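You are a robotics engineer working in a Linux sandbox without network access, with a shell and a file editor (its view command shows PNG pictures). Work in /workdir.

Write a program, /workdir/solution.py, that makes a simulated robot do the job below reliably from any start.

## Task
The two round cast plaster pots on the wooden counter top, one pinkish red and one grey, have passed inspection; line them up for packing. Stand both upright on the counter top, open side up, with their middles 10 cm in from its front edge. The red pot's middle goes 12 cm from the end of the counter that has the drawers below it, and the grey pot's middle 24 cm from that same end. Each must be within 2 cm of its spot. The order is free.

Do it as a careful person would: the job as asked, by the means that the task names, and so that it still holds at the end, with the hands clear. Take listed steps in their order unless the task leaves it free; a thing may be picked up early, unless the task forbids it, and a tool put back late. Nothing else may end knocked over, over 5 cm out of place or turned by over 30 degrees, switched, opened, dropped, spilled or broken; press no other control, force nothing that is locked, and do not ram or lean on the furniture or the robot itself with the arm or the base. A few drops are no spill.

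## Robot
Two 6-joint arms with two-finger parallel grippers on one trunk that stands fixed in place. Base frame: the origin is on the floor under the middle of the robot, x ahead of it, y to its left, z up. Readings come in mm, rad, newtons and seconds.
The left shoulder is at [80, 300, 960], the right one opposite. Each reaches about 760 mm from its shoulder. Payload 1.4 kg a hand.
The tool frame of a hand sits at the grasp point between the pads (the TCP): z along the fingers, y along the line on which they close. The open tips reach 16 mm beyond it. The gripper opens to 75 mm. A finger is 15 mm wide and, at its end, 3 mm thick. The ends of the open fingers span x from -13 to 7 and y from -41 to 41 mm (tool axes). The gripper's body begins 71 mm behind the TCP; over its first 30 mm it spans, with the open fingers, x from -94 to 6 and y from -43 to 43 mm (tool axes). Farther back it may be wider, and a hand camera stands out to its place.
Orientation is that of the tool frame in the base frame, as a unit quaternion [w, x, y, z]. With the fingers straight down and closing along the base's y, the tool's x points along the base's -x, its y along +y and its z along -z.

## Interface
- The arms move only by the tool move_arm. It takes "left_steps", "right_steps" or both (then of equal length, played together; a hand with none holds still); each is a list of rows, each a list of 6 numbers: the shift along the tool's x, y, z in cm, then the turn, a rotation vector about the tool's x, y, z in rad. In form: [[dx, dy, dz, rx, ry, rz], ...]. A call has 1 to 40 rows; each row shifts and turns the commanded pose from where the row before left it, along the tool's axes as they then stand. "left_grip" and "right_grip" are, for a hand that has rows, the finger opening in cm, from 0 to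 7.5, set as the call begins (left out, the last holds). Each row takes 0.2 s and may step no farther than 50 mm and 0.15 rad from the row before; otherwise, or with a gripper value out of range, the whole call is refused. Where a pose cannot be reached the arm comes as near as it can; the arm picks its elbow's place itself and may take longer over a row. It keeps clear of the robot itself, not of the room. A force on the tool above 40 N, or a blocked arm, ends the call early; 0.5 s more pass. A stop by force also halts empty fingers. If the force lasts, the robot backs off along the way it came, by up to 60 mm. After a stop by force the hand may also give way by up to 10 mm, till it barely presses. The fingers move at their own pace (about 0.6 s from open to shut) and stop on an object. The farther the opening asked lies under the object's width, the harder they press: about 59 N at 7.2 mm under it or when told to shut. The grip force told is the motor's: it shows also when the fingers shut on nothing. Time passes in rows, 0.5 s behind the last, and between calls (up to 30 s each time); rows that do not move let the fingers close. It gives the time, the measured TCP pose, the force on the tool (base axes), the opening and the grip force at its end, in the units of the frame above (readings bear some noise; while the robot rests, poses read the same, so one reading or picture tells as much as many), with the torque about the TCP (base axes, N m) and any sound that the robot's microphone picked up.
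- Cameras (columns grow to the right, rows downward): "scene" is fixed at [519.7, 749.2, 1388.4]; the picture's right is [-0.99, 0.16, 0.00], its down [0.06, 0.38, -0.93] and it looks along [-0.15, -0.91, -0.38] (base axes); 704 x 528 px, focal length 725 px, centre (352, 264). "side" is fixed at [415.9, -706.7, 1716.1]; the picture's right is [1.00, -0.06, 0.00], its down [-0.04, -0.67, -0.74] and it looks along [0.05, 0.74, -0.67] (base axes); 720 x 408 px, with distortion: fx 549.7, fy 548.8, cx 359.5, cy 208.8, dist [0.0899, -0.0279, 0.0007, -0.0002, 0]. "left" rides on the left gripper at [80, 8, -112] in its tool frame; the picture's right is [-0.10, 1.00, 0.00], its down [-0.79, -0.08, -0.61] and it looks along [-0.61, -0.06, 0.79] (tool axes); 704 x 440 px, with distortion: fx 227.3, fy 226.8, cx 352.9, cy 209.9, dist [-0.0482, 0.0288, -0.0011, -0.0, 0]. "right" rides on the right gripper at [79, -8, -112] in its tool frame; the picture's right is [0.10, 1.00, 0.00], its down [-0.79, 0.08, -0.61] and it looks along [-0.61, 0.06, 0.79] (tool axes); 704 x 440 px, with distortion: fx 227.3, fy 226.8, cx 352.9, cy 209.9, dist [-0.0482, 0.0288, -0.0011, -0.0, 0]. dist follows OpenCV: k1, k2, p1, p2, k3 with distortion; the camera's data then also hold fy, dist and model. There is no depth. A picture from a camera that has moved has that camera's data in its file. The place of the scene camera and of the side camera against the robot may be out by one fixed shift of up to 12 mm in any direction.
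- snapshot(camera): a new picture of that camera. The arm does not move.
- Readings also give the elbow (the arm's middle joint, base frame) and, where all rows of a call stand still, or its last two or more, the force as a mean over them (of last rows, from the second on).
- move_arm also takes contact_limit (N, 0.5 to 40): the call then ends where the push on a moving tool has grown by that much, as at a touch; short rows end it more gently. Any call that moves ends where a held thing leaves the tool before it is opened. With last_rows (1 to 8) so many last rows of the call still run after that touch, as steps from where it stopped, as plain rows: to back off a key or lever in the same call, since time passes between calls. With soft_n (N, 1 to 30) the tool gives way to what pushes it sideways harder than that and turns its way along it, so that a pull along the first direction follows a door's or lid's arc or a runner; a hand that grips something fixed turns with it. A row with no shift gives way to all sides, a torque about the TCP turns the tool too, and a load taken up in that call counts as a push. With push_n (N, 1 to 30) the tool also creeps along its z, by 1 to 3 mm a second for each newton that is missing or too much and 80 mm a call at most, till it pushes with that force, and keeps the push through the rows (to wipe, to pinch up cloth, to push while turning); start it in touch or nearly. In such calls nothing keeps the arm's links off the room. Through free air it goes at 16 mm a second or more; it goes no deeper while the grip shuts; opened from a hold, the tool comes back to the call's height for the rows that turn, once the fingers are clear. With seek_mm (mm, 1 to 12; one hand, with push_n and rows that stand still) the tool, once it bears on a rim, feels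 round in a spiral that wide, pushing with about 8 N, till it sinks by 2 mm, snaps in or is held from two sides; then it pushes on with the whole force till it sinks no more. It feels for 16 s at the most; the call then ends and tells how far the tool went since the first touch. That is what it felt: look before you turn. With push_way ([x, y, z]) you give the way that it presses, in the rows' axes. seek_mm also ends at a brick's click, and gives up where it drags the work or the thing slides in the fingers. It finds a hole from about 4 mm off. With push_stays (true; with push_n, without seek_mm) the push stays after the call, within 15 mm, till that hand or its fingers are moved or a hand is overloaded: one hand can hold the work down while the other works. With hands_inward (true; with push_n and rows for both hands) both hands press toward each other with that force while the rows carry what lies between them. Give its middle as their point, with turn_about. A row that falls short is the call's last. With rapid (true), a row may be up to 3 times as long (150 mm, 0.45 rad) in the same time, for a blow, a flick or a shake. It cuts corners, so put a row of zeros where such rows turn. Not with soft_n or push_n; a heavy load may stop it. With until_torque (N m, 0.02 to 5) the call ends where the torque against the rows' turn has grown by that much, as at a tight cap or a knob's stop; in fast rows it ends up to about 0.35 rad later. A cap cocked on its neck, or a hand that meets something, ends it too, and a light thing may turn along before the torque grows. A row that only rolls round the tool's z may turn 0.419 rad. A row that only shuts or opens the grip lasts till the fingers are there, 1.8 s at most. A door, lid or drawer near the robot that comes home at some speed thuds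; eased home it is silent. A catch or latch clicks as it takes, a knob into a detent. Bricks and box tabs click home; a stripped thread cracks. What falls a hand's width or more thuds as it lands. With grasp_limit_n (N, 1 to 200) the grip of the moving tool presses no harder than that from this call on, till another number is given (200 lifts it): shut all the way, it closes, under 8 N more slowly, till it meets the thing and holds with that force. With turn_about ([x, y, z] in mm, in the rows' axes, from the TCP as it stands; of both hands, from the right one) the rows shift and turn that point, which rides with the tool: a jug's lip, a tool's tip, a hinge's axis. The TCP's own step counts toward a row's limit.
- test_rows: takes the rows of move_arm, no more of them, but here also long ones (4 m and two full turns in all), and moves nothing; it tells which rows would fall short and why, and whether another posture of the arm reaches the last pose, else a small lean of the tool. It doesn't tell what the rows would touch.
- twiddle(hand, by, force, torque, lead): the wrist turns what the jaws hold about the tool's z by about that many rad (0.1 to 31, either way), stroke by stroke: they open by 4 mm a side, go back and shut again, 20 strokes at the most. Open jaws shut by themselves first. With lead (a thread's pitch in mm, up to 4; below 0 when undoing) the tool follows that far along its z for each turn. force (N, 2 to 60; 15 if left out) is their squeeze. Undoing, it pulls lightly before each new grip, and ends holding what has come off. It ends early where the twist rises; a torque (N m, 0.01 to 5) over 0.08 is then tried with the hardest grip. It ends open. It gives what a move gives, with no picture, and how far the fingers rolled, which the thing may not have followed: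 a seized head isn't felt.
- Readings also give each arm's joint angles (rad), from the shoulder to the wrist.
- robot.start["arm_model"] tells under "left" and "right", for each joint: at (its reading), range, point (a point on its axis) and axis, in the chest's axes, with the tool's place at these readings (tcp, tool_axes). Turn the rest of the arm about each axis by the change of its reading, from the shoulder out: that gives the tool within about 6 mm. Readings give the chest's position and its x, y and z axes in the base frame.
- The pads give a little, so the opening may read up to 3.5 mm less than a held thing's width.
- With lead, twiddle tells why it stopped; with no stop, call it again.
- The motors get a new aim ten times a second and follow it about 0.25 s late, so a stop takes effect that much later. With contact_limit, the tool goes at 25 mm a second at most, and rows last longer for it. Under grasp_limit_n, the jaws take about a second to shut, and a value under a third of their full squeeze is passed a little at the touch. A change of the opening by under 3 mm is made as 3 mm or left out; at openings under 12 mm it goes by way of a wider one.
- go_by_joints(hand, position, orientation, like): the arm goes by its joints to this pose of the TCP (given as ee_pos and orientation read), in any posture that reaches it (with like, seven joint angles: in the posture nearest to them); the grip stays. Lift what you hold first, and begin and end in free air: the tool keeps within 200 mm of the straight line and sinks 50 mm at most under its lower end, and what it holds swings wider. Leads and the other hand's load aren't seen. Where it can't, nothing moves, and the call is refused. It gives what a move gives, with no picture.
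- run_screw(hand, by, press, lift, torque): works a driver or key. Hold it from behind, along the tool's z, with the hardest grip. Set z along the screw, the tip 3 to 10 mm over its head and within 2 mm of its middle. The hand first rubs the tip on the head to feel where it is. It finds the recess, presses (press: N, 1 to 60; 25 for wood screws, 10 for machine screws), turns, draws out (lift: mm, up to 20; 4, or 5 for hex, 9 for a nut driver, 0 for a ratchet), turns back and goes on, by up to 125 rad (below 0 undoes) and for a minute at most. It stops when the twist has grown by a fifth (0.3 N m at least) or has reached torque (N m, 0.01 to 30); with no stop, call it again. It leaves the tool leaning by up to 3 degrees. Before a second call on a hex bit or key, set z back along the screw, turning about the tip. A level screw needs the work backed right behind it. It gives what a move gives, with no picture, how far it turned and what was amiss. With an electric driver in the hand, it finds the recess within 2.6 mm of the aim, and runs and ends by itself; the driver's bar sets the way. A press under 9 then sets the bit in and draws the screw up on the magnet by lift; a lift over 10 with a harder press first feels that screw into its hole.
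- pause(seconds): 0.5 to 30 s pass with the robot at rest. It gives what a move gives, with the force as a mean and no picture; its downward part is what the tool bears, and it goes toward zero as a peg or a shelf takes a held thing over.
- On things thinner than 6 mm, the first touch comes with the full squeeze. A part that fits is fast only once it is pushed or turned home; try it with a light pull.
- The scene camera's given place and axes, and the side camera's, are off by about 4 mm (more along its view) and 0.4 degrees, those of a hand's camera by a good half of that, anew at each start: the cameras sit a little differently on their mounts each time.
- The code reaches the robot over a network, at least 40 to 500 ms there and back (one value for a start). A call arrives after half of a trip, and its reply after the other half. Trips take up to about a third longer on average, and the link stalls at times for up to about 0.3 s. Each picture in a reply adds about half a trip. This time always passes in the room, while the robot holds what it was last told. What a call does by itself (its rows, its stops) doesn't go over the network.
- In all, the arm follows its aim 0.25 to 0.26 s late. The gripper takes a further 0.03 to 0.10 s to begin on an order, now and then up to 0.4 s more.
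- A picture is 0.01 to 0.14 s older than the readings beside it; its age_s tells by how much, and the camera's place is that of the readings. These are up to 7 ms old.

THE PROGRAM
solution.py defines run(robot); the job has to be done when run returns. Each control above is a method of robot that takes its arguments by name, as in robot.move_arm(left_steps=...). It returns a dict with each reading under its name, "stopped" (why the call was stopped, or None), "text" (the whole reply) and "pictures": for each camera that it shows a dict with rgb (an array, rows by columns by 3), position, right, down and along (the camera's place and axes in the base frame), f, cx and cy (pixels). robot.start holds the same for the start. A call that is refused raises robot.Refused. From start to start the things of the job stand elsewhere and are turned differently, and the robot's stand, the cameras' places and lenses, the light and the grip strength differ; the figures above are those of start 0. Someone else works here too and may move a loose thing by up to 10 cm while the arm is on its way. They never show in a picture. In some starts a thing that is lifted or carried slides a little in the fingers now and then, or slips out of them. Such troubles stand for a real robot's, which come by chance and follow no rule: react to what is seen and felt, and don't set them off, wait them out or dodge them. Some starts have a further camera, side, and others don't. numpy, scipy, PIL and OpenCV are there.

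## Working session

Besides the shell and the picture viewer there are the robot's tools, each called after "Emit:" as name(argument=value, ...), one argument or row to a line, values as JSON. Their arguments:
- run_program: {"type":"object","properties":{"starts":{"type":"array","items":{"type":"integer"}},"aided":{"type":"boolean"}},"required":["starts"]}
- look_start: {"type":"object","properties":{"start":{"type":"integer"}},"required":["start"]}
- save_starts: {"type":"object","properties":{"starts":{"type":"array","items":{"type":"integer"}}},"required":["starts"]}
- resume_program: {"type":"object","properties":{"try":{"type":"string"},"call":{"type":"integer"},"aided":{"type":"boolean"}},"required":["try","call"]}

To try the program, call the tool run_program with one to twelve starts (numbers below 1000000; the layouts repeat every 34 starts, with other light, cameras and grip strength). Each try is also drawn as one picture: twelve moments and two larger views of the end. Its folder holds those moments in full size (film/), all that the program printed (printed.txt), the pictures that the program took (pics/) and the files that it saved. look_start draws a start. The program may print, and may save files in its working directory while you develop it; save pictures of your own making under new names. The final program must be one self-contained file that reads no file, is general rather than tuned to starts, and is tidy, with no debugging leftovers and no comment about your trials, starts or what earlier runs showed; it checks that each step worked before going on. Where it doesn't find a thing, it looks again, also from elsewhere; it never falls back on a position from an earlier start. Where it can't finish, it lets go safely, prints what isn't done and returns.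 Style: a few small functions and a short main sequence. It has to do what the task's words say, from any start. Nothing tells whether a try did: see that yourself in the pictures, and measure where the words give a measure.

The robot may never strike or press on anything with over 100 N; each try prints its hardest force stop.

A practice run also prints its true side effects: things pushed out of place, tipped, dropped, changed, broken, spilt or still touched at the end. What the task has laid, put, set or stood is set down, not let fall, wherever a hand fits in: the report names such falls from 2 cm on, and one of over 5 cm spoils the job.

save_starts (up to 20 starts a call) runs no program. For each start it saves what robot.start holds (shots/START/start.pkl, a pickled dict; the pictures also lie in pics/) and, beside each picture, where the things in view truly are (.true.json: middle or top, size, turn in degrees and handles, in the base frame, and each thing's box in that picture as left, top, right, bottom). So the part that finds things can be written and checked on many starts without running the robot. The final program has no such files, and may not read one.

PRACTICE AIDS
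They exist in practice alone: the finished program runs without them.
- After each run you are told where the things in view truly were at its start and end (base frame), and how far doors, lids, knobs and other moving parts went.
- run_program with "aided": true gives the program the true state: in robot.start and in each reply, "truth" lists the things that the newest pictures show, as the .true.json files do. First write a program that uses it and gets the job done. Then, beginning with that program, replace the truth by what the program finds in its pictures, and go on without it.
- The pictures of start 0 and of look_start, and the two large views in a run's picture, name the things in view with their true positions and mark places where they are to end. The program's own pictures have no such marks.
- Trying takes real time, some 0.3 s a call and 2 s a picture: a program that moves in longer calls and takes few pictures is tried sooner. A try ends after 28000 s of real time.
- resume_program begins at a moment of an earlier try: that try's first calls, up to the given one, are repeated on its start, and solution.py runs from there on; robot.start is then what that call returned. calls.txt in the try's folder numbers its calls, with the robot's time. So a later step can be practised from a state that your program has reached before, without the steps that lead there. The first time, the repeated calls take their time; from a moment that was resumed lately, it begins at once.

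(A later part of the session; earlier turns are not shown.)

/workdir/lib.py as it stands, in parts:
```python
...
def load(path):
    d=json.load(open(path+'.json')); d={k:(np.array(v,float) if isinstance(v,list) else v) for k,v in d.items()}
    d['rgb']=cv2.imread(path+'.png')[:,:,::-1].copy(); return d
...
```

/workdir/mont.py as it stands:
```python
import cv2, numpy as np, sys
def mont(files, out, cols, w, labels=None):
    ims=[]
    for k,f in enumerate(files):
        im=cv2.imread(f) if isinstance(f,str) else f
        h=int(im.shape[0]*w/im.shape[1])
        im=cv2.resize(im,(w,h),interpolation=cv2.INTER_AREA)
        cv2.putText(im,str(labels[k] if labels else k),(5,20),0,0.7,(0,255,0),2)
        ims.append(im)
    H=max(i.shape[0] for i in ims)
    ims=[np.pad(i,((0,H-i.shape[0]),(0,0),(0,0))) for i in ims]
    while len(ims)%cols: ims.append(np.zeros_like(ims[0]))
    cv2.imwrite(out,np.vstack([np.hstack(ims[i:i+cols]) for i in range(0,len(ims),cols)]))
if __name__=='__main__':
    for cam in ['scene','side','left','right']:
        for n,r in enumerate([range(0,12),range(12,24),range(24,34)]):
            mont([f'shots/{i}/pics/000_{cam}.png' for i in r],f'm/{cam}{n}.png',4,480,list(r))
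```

View /workdir/m/o.png

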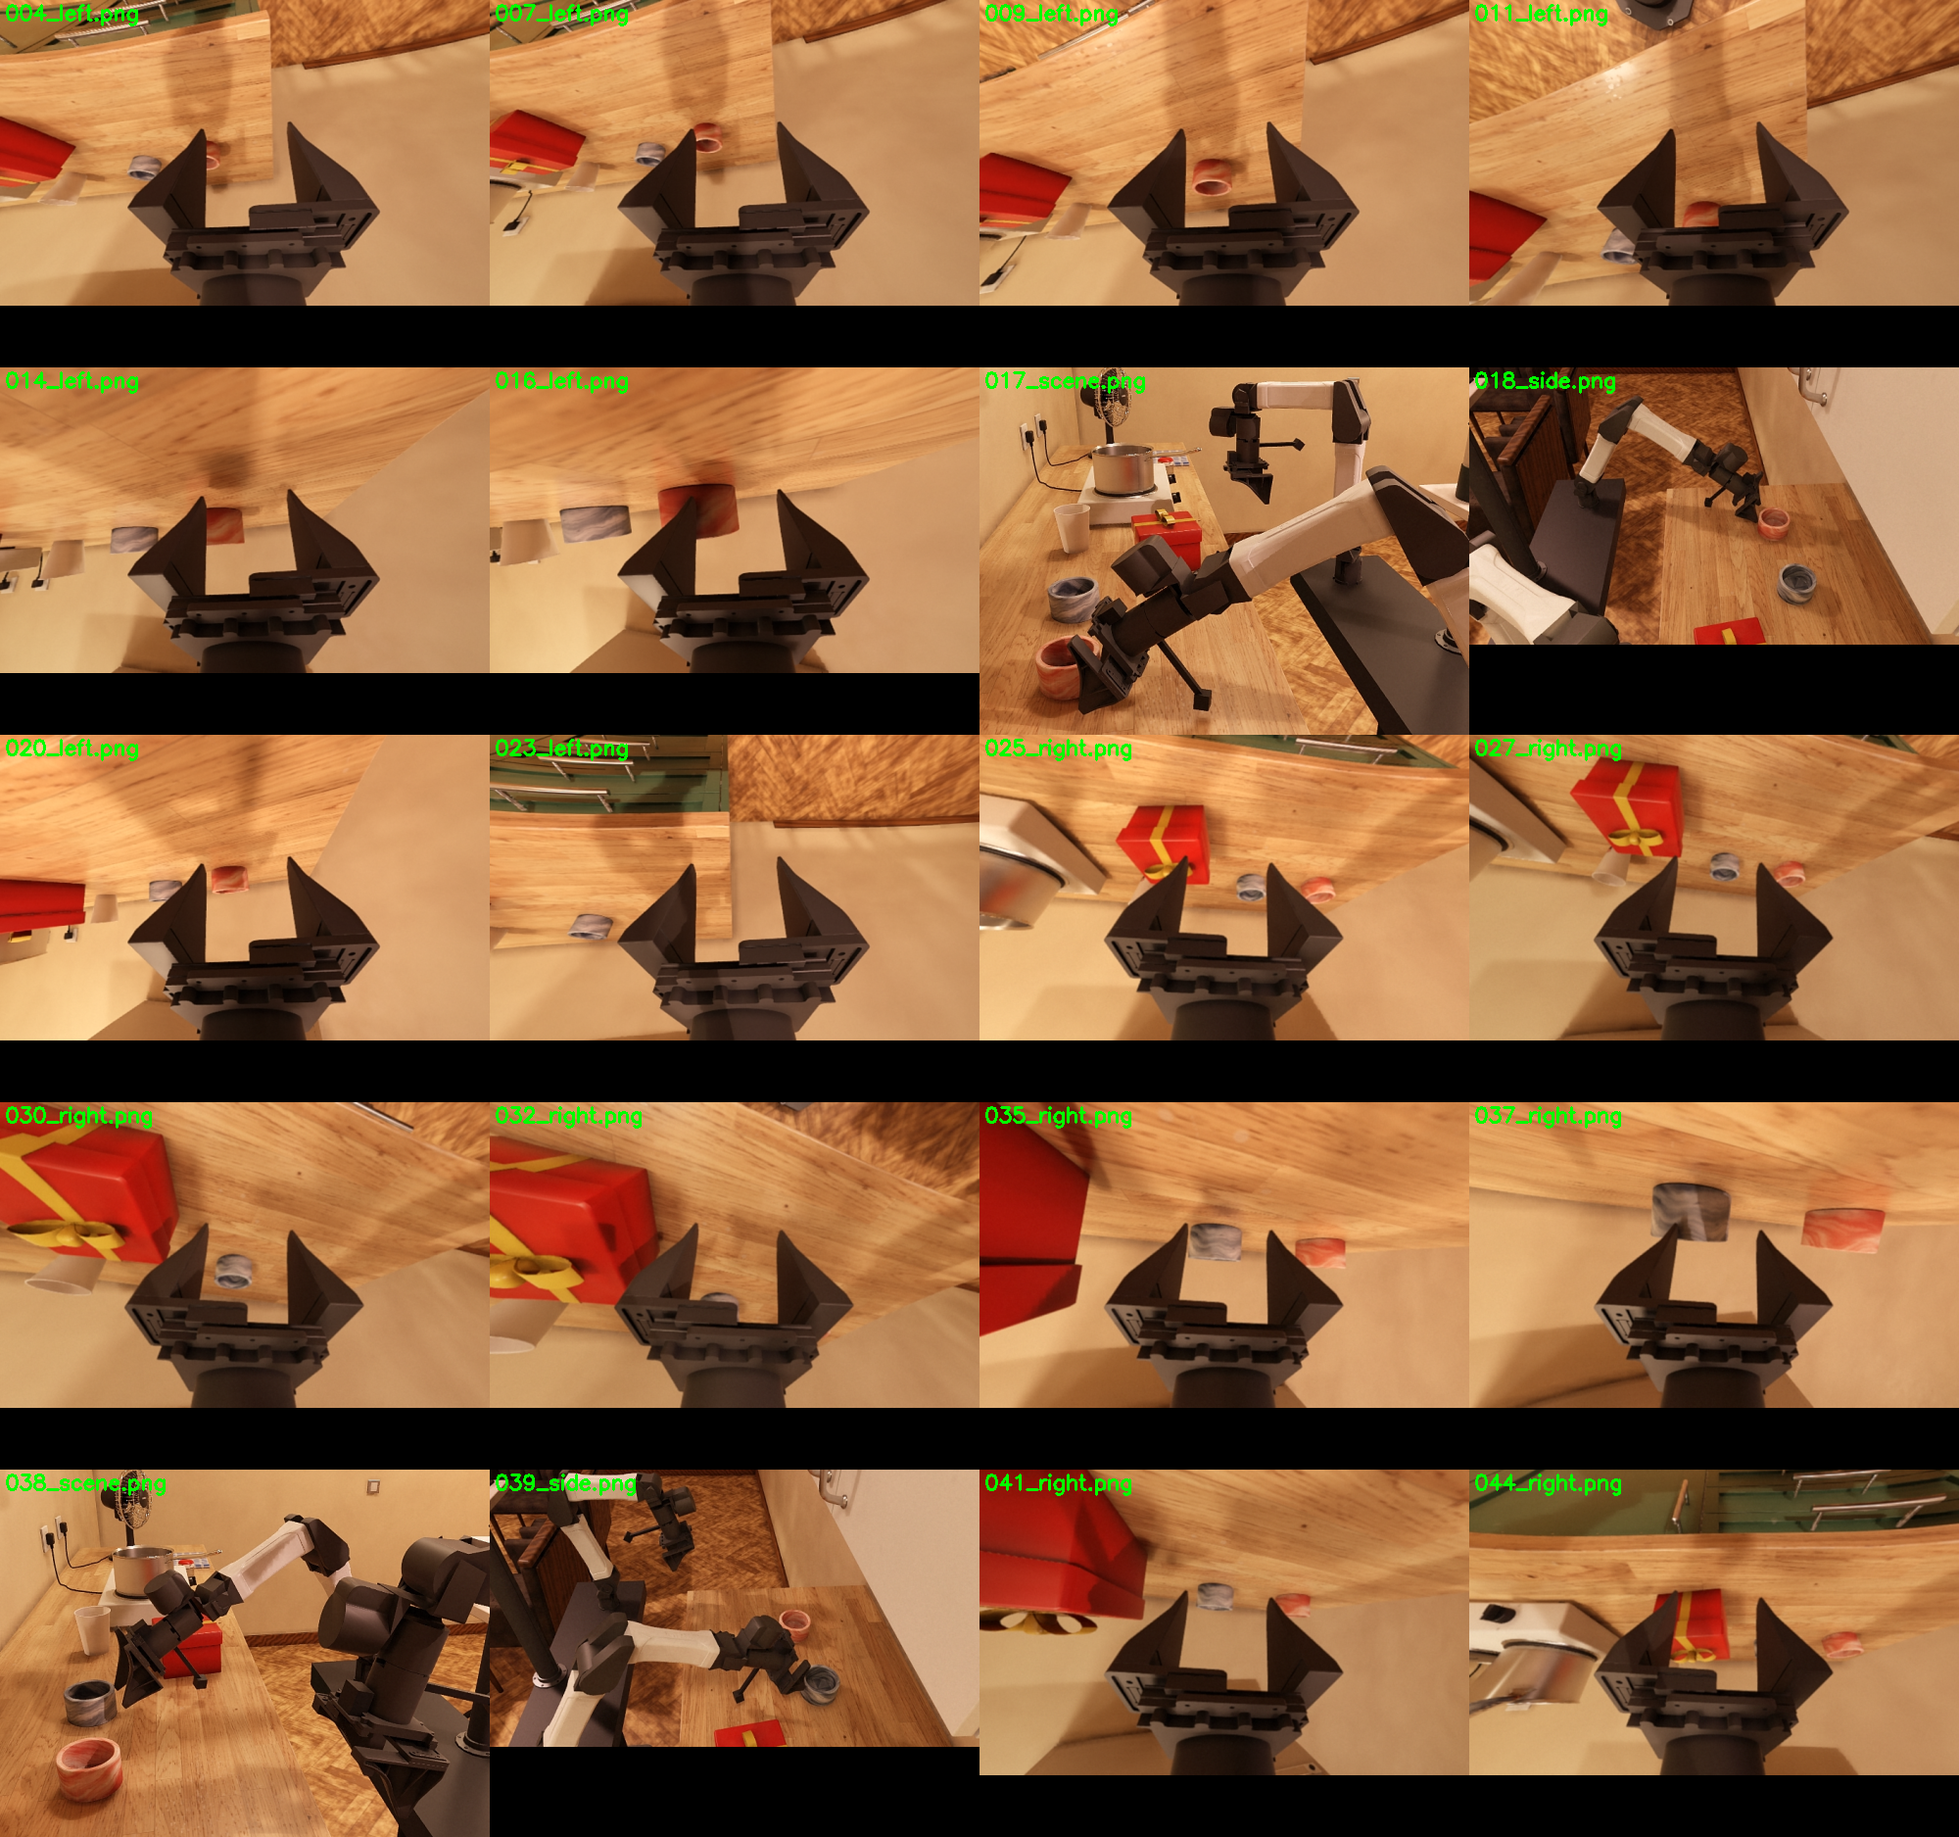

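```bash
cd /workdir; python3 -c "
import cv2, numpy as np
from mont import mont
a=cv2.imread('shots/11/pics/000_scene.png')[150:480,320:680]
b=cv2.imread('runs/003_start0/pics/017_scene.png')[230:528,50:380]
c=cv2.imread('shots/0/pics/000_scene.png')[280:500,40:280]
d=cv2.imread('shots/17/pics/000_scene.png')[270:510,350:610]
e=cv2.imread('shots/17/pics/000_scene.png')[290:528,0:260]
f=cv2.imread('shots/21/pics/000_scene.png')[40:260,230:470]
g=lambda x:(255*(x/255.)**0.6).astype(np.uint8)
mont([cv2.resize(x,None,fx=4,fy=4,interpolation=cv2.INTER_CUBIC) for x in (g(a),g(b),c,d,g(e),g(f))],'m/o.png',3,600)"
```

```text
(no output)
```

View /workdir/m/o.png

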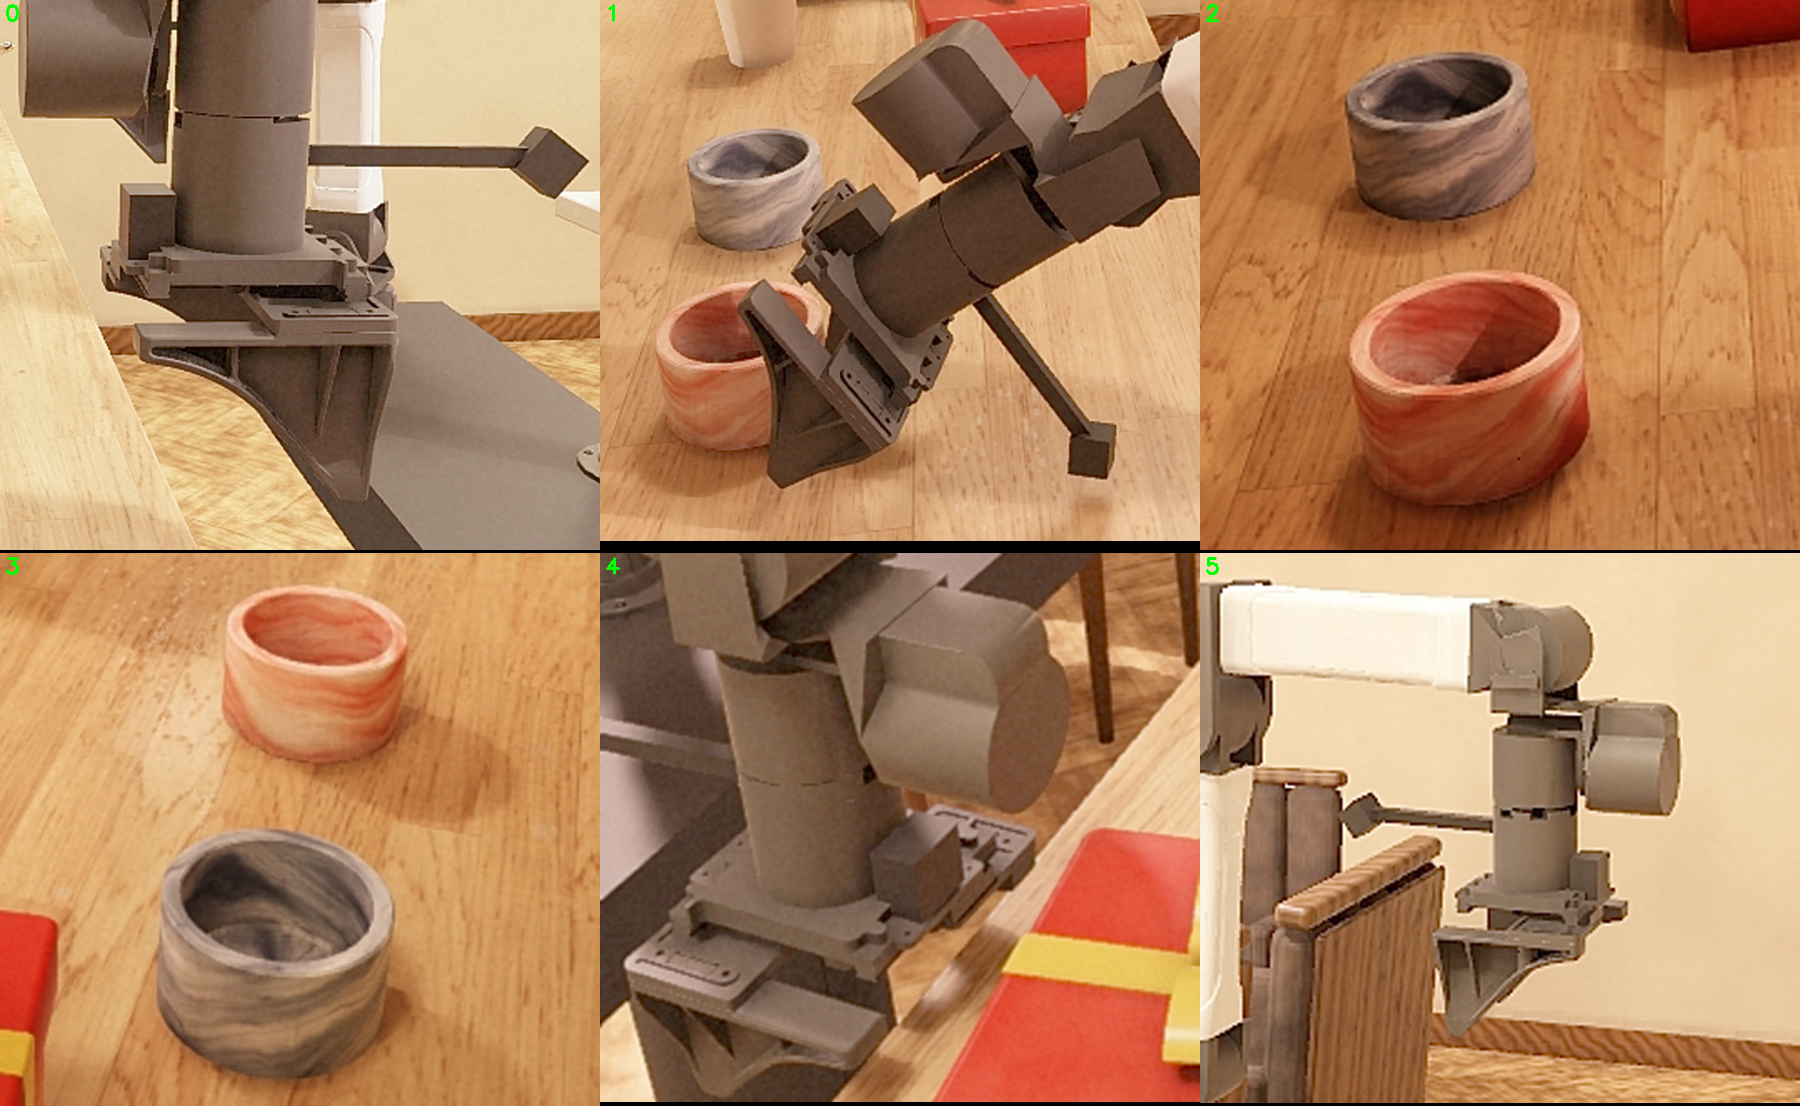

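```bash
cd /workdir; cat > kin.py <<'E'
import numpy as np
from scipy.spatial.transform import Rotation as Rot
DOWN=np.diag([-1.,1,-1])
BASE={'left':np.array([60.,300,960]),'right':np.array([60.,-300,960])}
def ori(yaw,pitch):
    return Rot.from_euler('ZY',[yaw,-pitch],degrees=True).as_matrix()@DOWN
def ik(h,p,R):
    W=p+R@[-43.7,0,-166.4]-BASE[h]
    yaw=np.arctan2(W[1],W[0]); e=np.array([np.cos(yaw),np.sin(yaw),0]); n=np.array([-e[1],e[0],0])
    d=R[:,2]-n*(R[:,2]@n); d/=np.linalg.norm(d)
    P=W-73.8*d; r,z=P@e-20,P[2]; L=np.hypot(r,z)
    if L>516.2: return L,None
    a=np.arccos((264**2+L*L-252.3**2)/(2*264*L)); b=np.arccos((252.3**2+L*L-264**2)/(2*252.3*L))
    up=np.arctan2(z,r)+a; fo=np.arctan2(z,r)-b; wr=np.arctan2(d[2],d@e)
    n2=np.cross(R[:,2],np.cross(n,d))
    return L,np.degrees([yaw,np.pi/2-up,up-fo+.2016,fo-wr-.2402,np.arcsin(R[:,2]@n),np.arctan2(R[:,0]@n2,R[:,1]@n2)])
E
python3 -c "
from lib import *
from kin import *
log=pickle.load(open('runs/003_start0/log.pkl','rb'))
for h,p,R,r in log:
    if p is None: continue
    w,x,y,z=r[h+'_orientation']; M=Rot.from_quat([x,y,z,w]).as_matrix()
    print(ik(h,np.array(r[h+'_ee_pos']),M),np.degrees(r[h+'_joint angles']))
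print()
for th in (0,10,20,30,40,50,55,60,65):
  for z in (950,1000,1050,1100,1150,1200):
    ok=[]
    for r in range(150,800,5):
        L,q=ik('left',np.array([60+r,300,z]),ori(0,th))
        if q is not None and L<505 and abs(q[3])<84 and q[1]>-80 and q[2]<170: ok.append(r)
    print(th,z,(min(ok),max(ok)) if ok else None,end=' | ')
  print()
"
```

```text
(np.float64(413.1880804776399), array([ 0.23,  4.71, 85.26, 87.59,  0.46,  0.23])) [-0.17  4.81  0.   87.38 87.61 90.41 -0.29]
(np.float64(403.927756054431), array([-36.21,   1.32,  88.62,  87.71,  -0.19, -35.86])) [-36.21   1.38   0.    90.81  87.72  90.13 -35.92]
(np.float64(458.1275097652993), array([-10.03,   4.04,  66.49,  87.78,   3.03,  -9.51])) [10.08  4.13  0.   68.58 87.78 93.11  9.51]
(np.float64(472.934302463419), array([-12.88,   6.93,  58.87,  87.75,   2.84,  -7.35])) [12.78  6.99  0.   60.91 87.78 92.7   7.28]
(np.float64(456.67017456333787), array([-16.51,  19.41,  67.18,  76.14,   0.93,  -6.32])) [16.5  19.48  0.   69.21 76.2  90.99  6.3 ]
(np.float64(475.52314661391966), array([-16.28,  33.04,  57.41,  87.41,  -0.83,  -5.73])) [16.27 33.17  0.   59.19 87.61 89.21  5.67]
(np.float64(375.196770697899), array([-15.15,  18.15,  98.36,  17.8 ,   2.19,  -4.27])) [ 15.18  18.22   0.   100.38  17.88  92.3    4.18]
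(np.float64(406.0320440508348), array([-17.19,  30.66,  87.87,   2.89,   3.26,  -3.72])) [17.19 30.6   0.   90.01  2.92 93.22  3.72]
(np.float64(313.29538311791464), array([-18.69,  -7.84, 116.87,  24.51,   4.96,  -6.51])) [ 18.68  -7.91   0.   119.12  24.52  95.     6.47]
(np.float64(361.9569865789419), array([  0.72, -14.83, 102.56,  71.52,   2.4 ,  -8.31])) [ -0.69 -14.78   0.   104.68  71.51  92.42   8.31]
(np.float64(457.34236696751793), array([10.17,  3.48, 66.86, 87.66, -3.21,  9.38])) [10.08  3.61  0.   68.93 87.72 93.22  9.28]
(np.float64(476.1081403534612), array([13.6 ,  7.73, 57.08, 87.74, -2.57,  6.21])) [13.58  7.91  0.   59.07 87.78 92.59  6.19]
(np.float64(463.64309284065666), array([17.56, 20.82, 63.77, 77.09, -0.94,  5.48])) [17.59 20.91  0.   65.78 77.18 90.93  5.5 ]
(np.float64(479.97053277990744), array([17.39, 32.91, 54.81, 87.24,  0.14,  5.22])) [17.42 33.    0.   56.78 87.32 89.9   5.21]
(np.float64(379.7221786599931), array([16.52, 18.17, 96.88, 16.8 , -2.  ,  3.2 ])) [16.62 18.28  0.   98.89 17.02 92.07  3.32]
(np.float64(412.9331774064222), array([18.7 , 30.87, 85.35,  2.51, -3.52,  3.11])) [18.68 30.88  0.   87.38  2.58 93.51  3.09]
(np.float64(314.5990777336329), array([ 19.49,  -7.98, 116.51,  22.01,  -4.53,   4.84])) [ 19.48  -8.02   0.   118.6   22.12  94.48   4.93]
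(np.float64(360.9915727199407), array([  0.51, -15.36, 102.86,  69.39,  -1.83,   8.11])) [  0.52 -15.18   0.   104.91  69.39  91.79   8.08]

0 950 (150, 400) | 0 1000 (150, 320) | 0 1050 None | 0 1100 None | 0 1150 None | 0 1200 None | 
10 950 (150, 465) | 10 1000 (150, 420) | 10 1050 (200, 315) | 10 1100 None | 10 1150 None | 10 1200 None | 
20 950 (150, 510) | 20 1000 (150, 480) | 20 1050 (150, 440) | 20 1100 (265, 305) | 20 1150 None | 20 1200 None | 
30 950 (150, 555) | 30 1000 (150, 525) | 30 1050 (150, 490) | 30 1100 (150, 445) | 30 1150 None | 30 1200 None | 
40 950 (150, 600) | 40 1000 (150, 575) | 40 1050 (150, 545) | 40 1100 (150, 500) | 40 1150 (160, 445) | 40 1200 None | 
50 950 (150, 645) | 50 1000 (150, 625) | 50 1050 (150, 595) | 50 1100 (150, 560) | 50 1150 (150, 510) | 50 1200 (160, 440) | 
55 950 (155, 665) | 55 1000 (150, 645) | 55 1050 (150, 620) | 55 1100 (150, 585) | 55 1150 (150, 540) | 55 1200 (150, 480) | 
60 950 (180, 685) | 60 1000 (150, 670) | 60 1050 (150, 645) | 60 1100 (150, 610) | 60 1150 (150, 570) | 60 1200 (150, 515) | 
65 950 (200, 705) | 65 1000 (175, 690) | 65 1050 (150, 665) | 65 1100 (150, 635) | 65 1150 (150, 600) | 65 1200 (150, 550) | 
```

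```bash
cd /workdir; cat > base.py <<'E'
import pickle
np.set_printoptions(suppress=True, precision=2, linewidth=200)
def read(r,h):
    w,x,y,z=r[h+'_orientation']; return np.array(r[h+'_ee_pos']),Rot.from_quat([x,y,z,w]).as_matrix()
def rows(a,b,step=30,turn=.1):
    (p,R),(q,S)=a,b
    w=Rot.from_matrix(R.T@S).as_rotvec(); n=int(max(1,np.ceil(np.linalg.norm(q-p)/step),np.ceil(np.linalg.norm(w)/turn)))
    out=[]
    for k in range(n):
        Rk=R@Rot.from_rotvec(w*k/n).as_matrix()
        out.append([*(Rk.T@(q-p)/n/10),*(w/n)])
    return [[float(v) for v in r] for r in out]
def fine(h,p,R,lim=505):
    L,q=ik(h,p,R); return q is not None and L<lim and abs(q[3])<86
def polar(h,r,yaw,z,pitch):
    s=-1 if h=='left' else 1; a=np.radians(yaw*s)
    return np.array([60+r*np.cos(a),BASE[h][1]+r*np.sin(a),z]),ori(yaw*s,pitch)
class Rig:
    def __init__(s,robot):
        s.robot=robot; s.cmd={h:read(robot.start,h) for h in BASE}; s.log=[]
    def go(s,h,p,R,step=30,**k):
        p=np.array(p,float)
        r=s.robot.move_arm(**{h+'_steps':rows(s.cmd[h],(p,R),step)},**k); s.cmd[h]=(p,R)
        m,M=read(r,h)
        print(h,p,'err',m-p,np.degrees(Rot.from_matrix(M@R.T).as_rotvec()),r['stopped'],r[h+'_ft_force'],r[h+'_grip_width'],r[h+'_finger_force'],r['clock'],[l for l in r['text'].split('\n') if ': ' not in l[:22] and 'joints allow' not in l])
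        if r['stopped'] or 'out of reach' in r['text']: s.cmd[h]=(m,M)
        return r
    def snap(s,c,tag):
        r=s.robot.snapshot(camera=c); s.log.append((c,tag,r)); return r
    def save(s): pickle.dump(s.log,open('log.pkl','wb'))
def true_things(robot):
    t=robot.start['truth']; t=t['things'] if isinstance(t,dict) else t
    pots=[np.array(x['centre']) for x in t if 'pot' in x['name']]; box=[x for x in t if x['name']=='gift box'][0]['centre']
    return pots,np.array([box[0]-160,box[1]+650,910.])
E
cat > p2.py <<'E'
def run(robot):
    g=Rig(robot); pots,corner=true_things(robot); print(pots,corner)
    for h in BASE:
        p,R=g.cmd[h]; g.go(h,[p[0]-10,p[1],max(p[2],995)],R)
        g.go(h,*polar(h,250,0,1130,35))
    g.snap('scene','parked')
    for h in BASE:
        g.go(h,*polar(h,260,25,1135,35)); g.snap(h,'survey')
        if h=='left':
            R=ori(0,22); p=np.array([corner[0]-95,corner[1]-150,1160])-R@[80,8,-112]
            while not fine(h,p,R): p[2]-=5
            g.go(h,p,R); g.snap(h,'over')
        for c in pots:
            d=c[:2]-BASE[h][:2]
            if np.hypot(*d)>720: continue
            yaw=np.degrees(np.arctan2(d[1],d[0]))
            for th in range(25,66,5):
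                R=ori(yaw,th); p=np.array([c[0],c[1],955])+42*R[:,1]
                if fine(h,p,R,510): break
            look=p-90*R[:,2]+[0,0,30]
            hi=look.copy(); hi[2]=max(hi[2],1085)
            while not fine(h,hi,R): hi[:2]-=5*d/np.hypot(*d)
            g.go(h,hi,R); g.snap(h,f'hi{th}')
            g.go(h,look,R); g.snap(h,f'look{th}')
            pre=p+[0,0,45]
            while not fine(h,pre,R,512): pre[:2]-=2*d/np.hypot(*d)
            g.go(h,pre,R); g.snap(h,f'pre{th}')
            g.go(h,hi,R)
        g.go(h,*polar(h,250,0,1130,35))
    g.save()
E
cat kin.py base.py p2.py > solution.py
```

```text
(no output)
```

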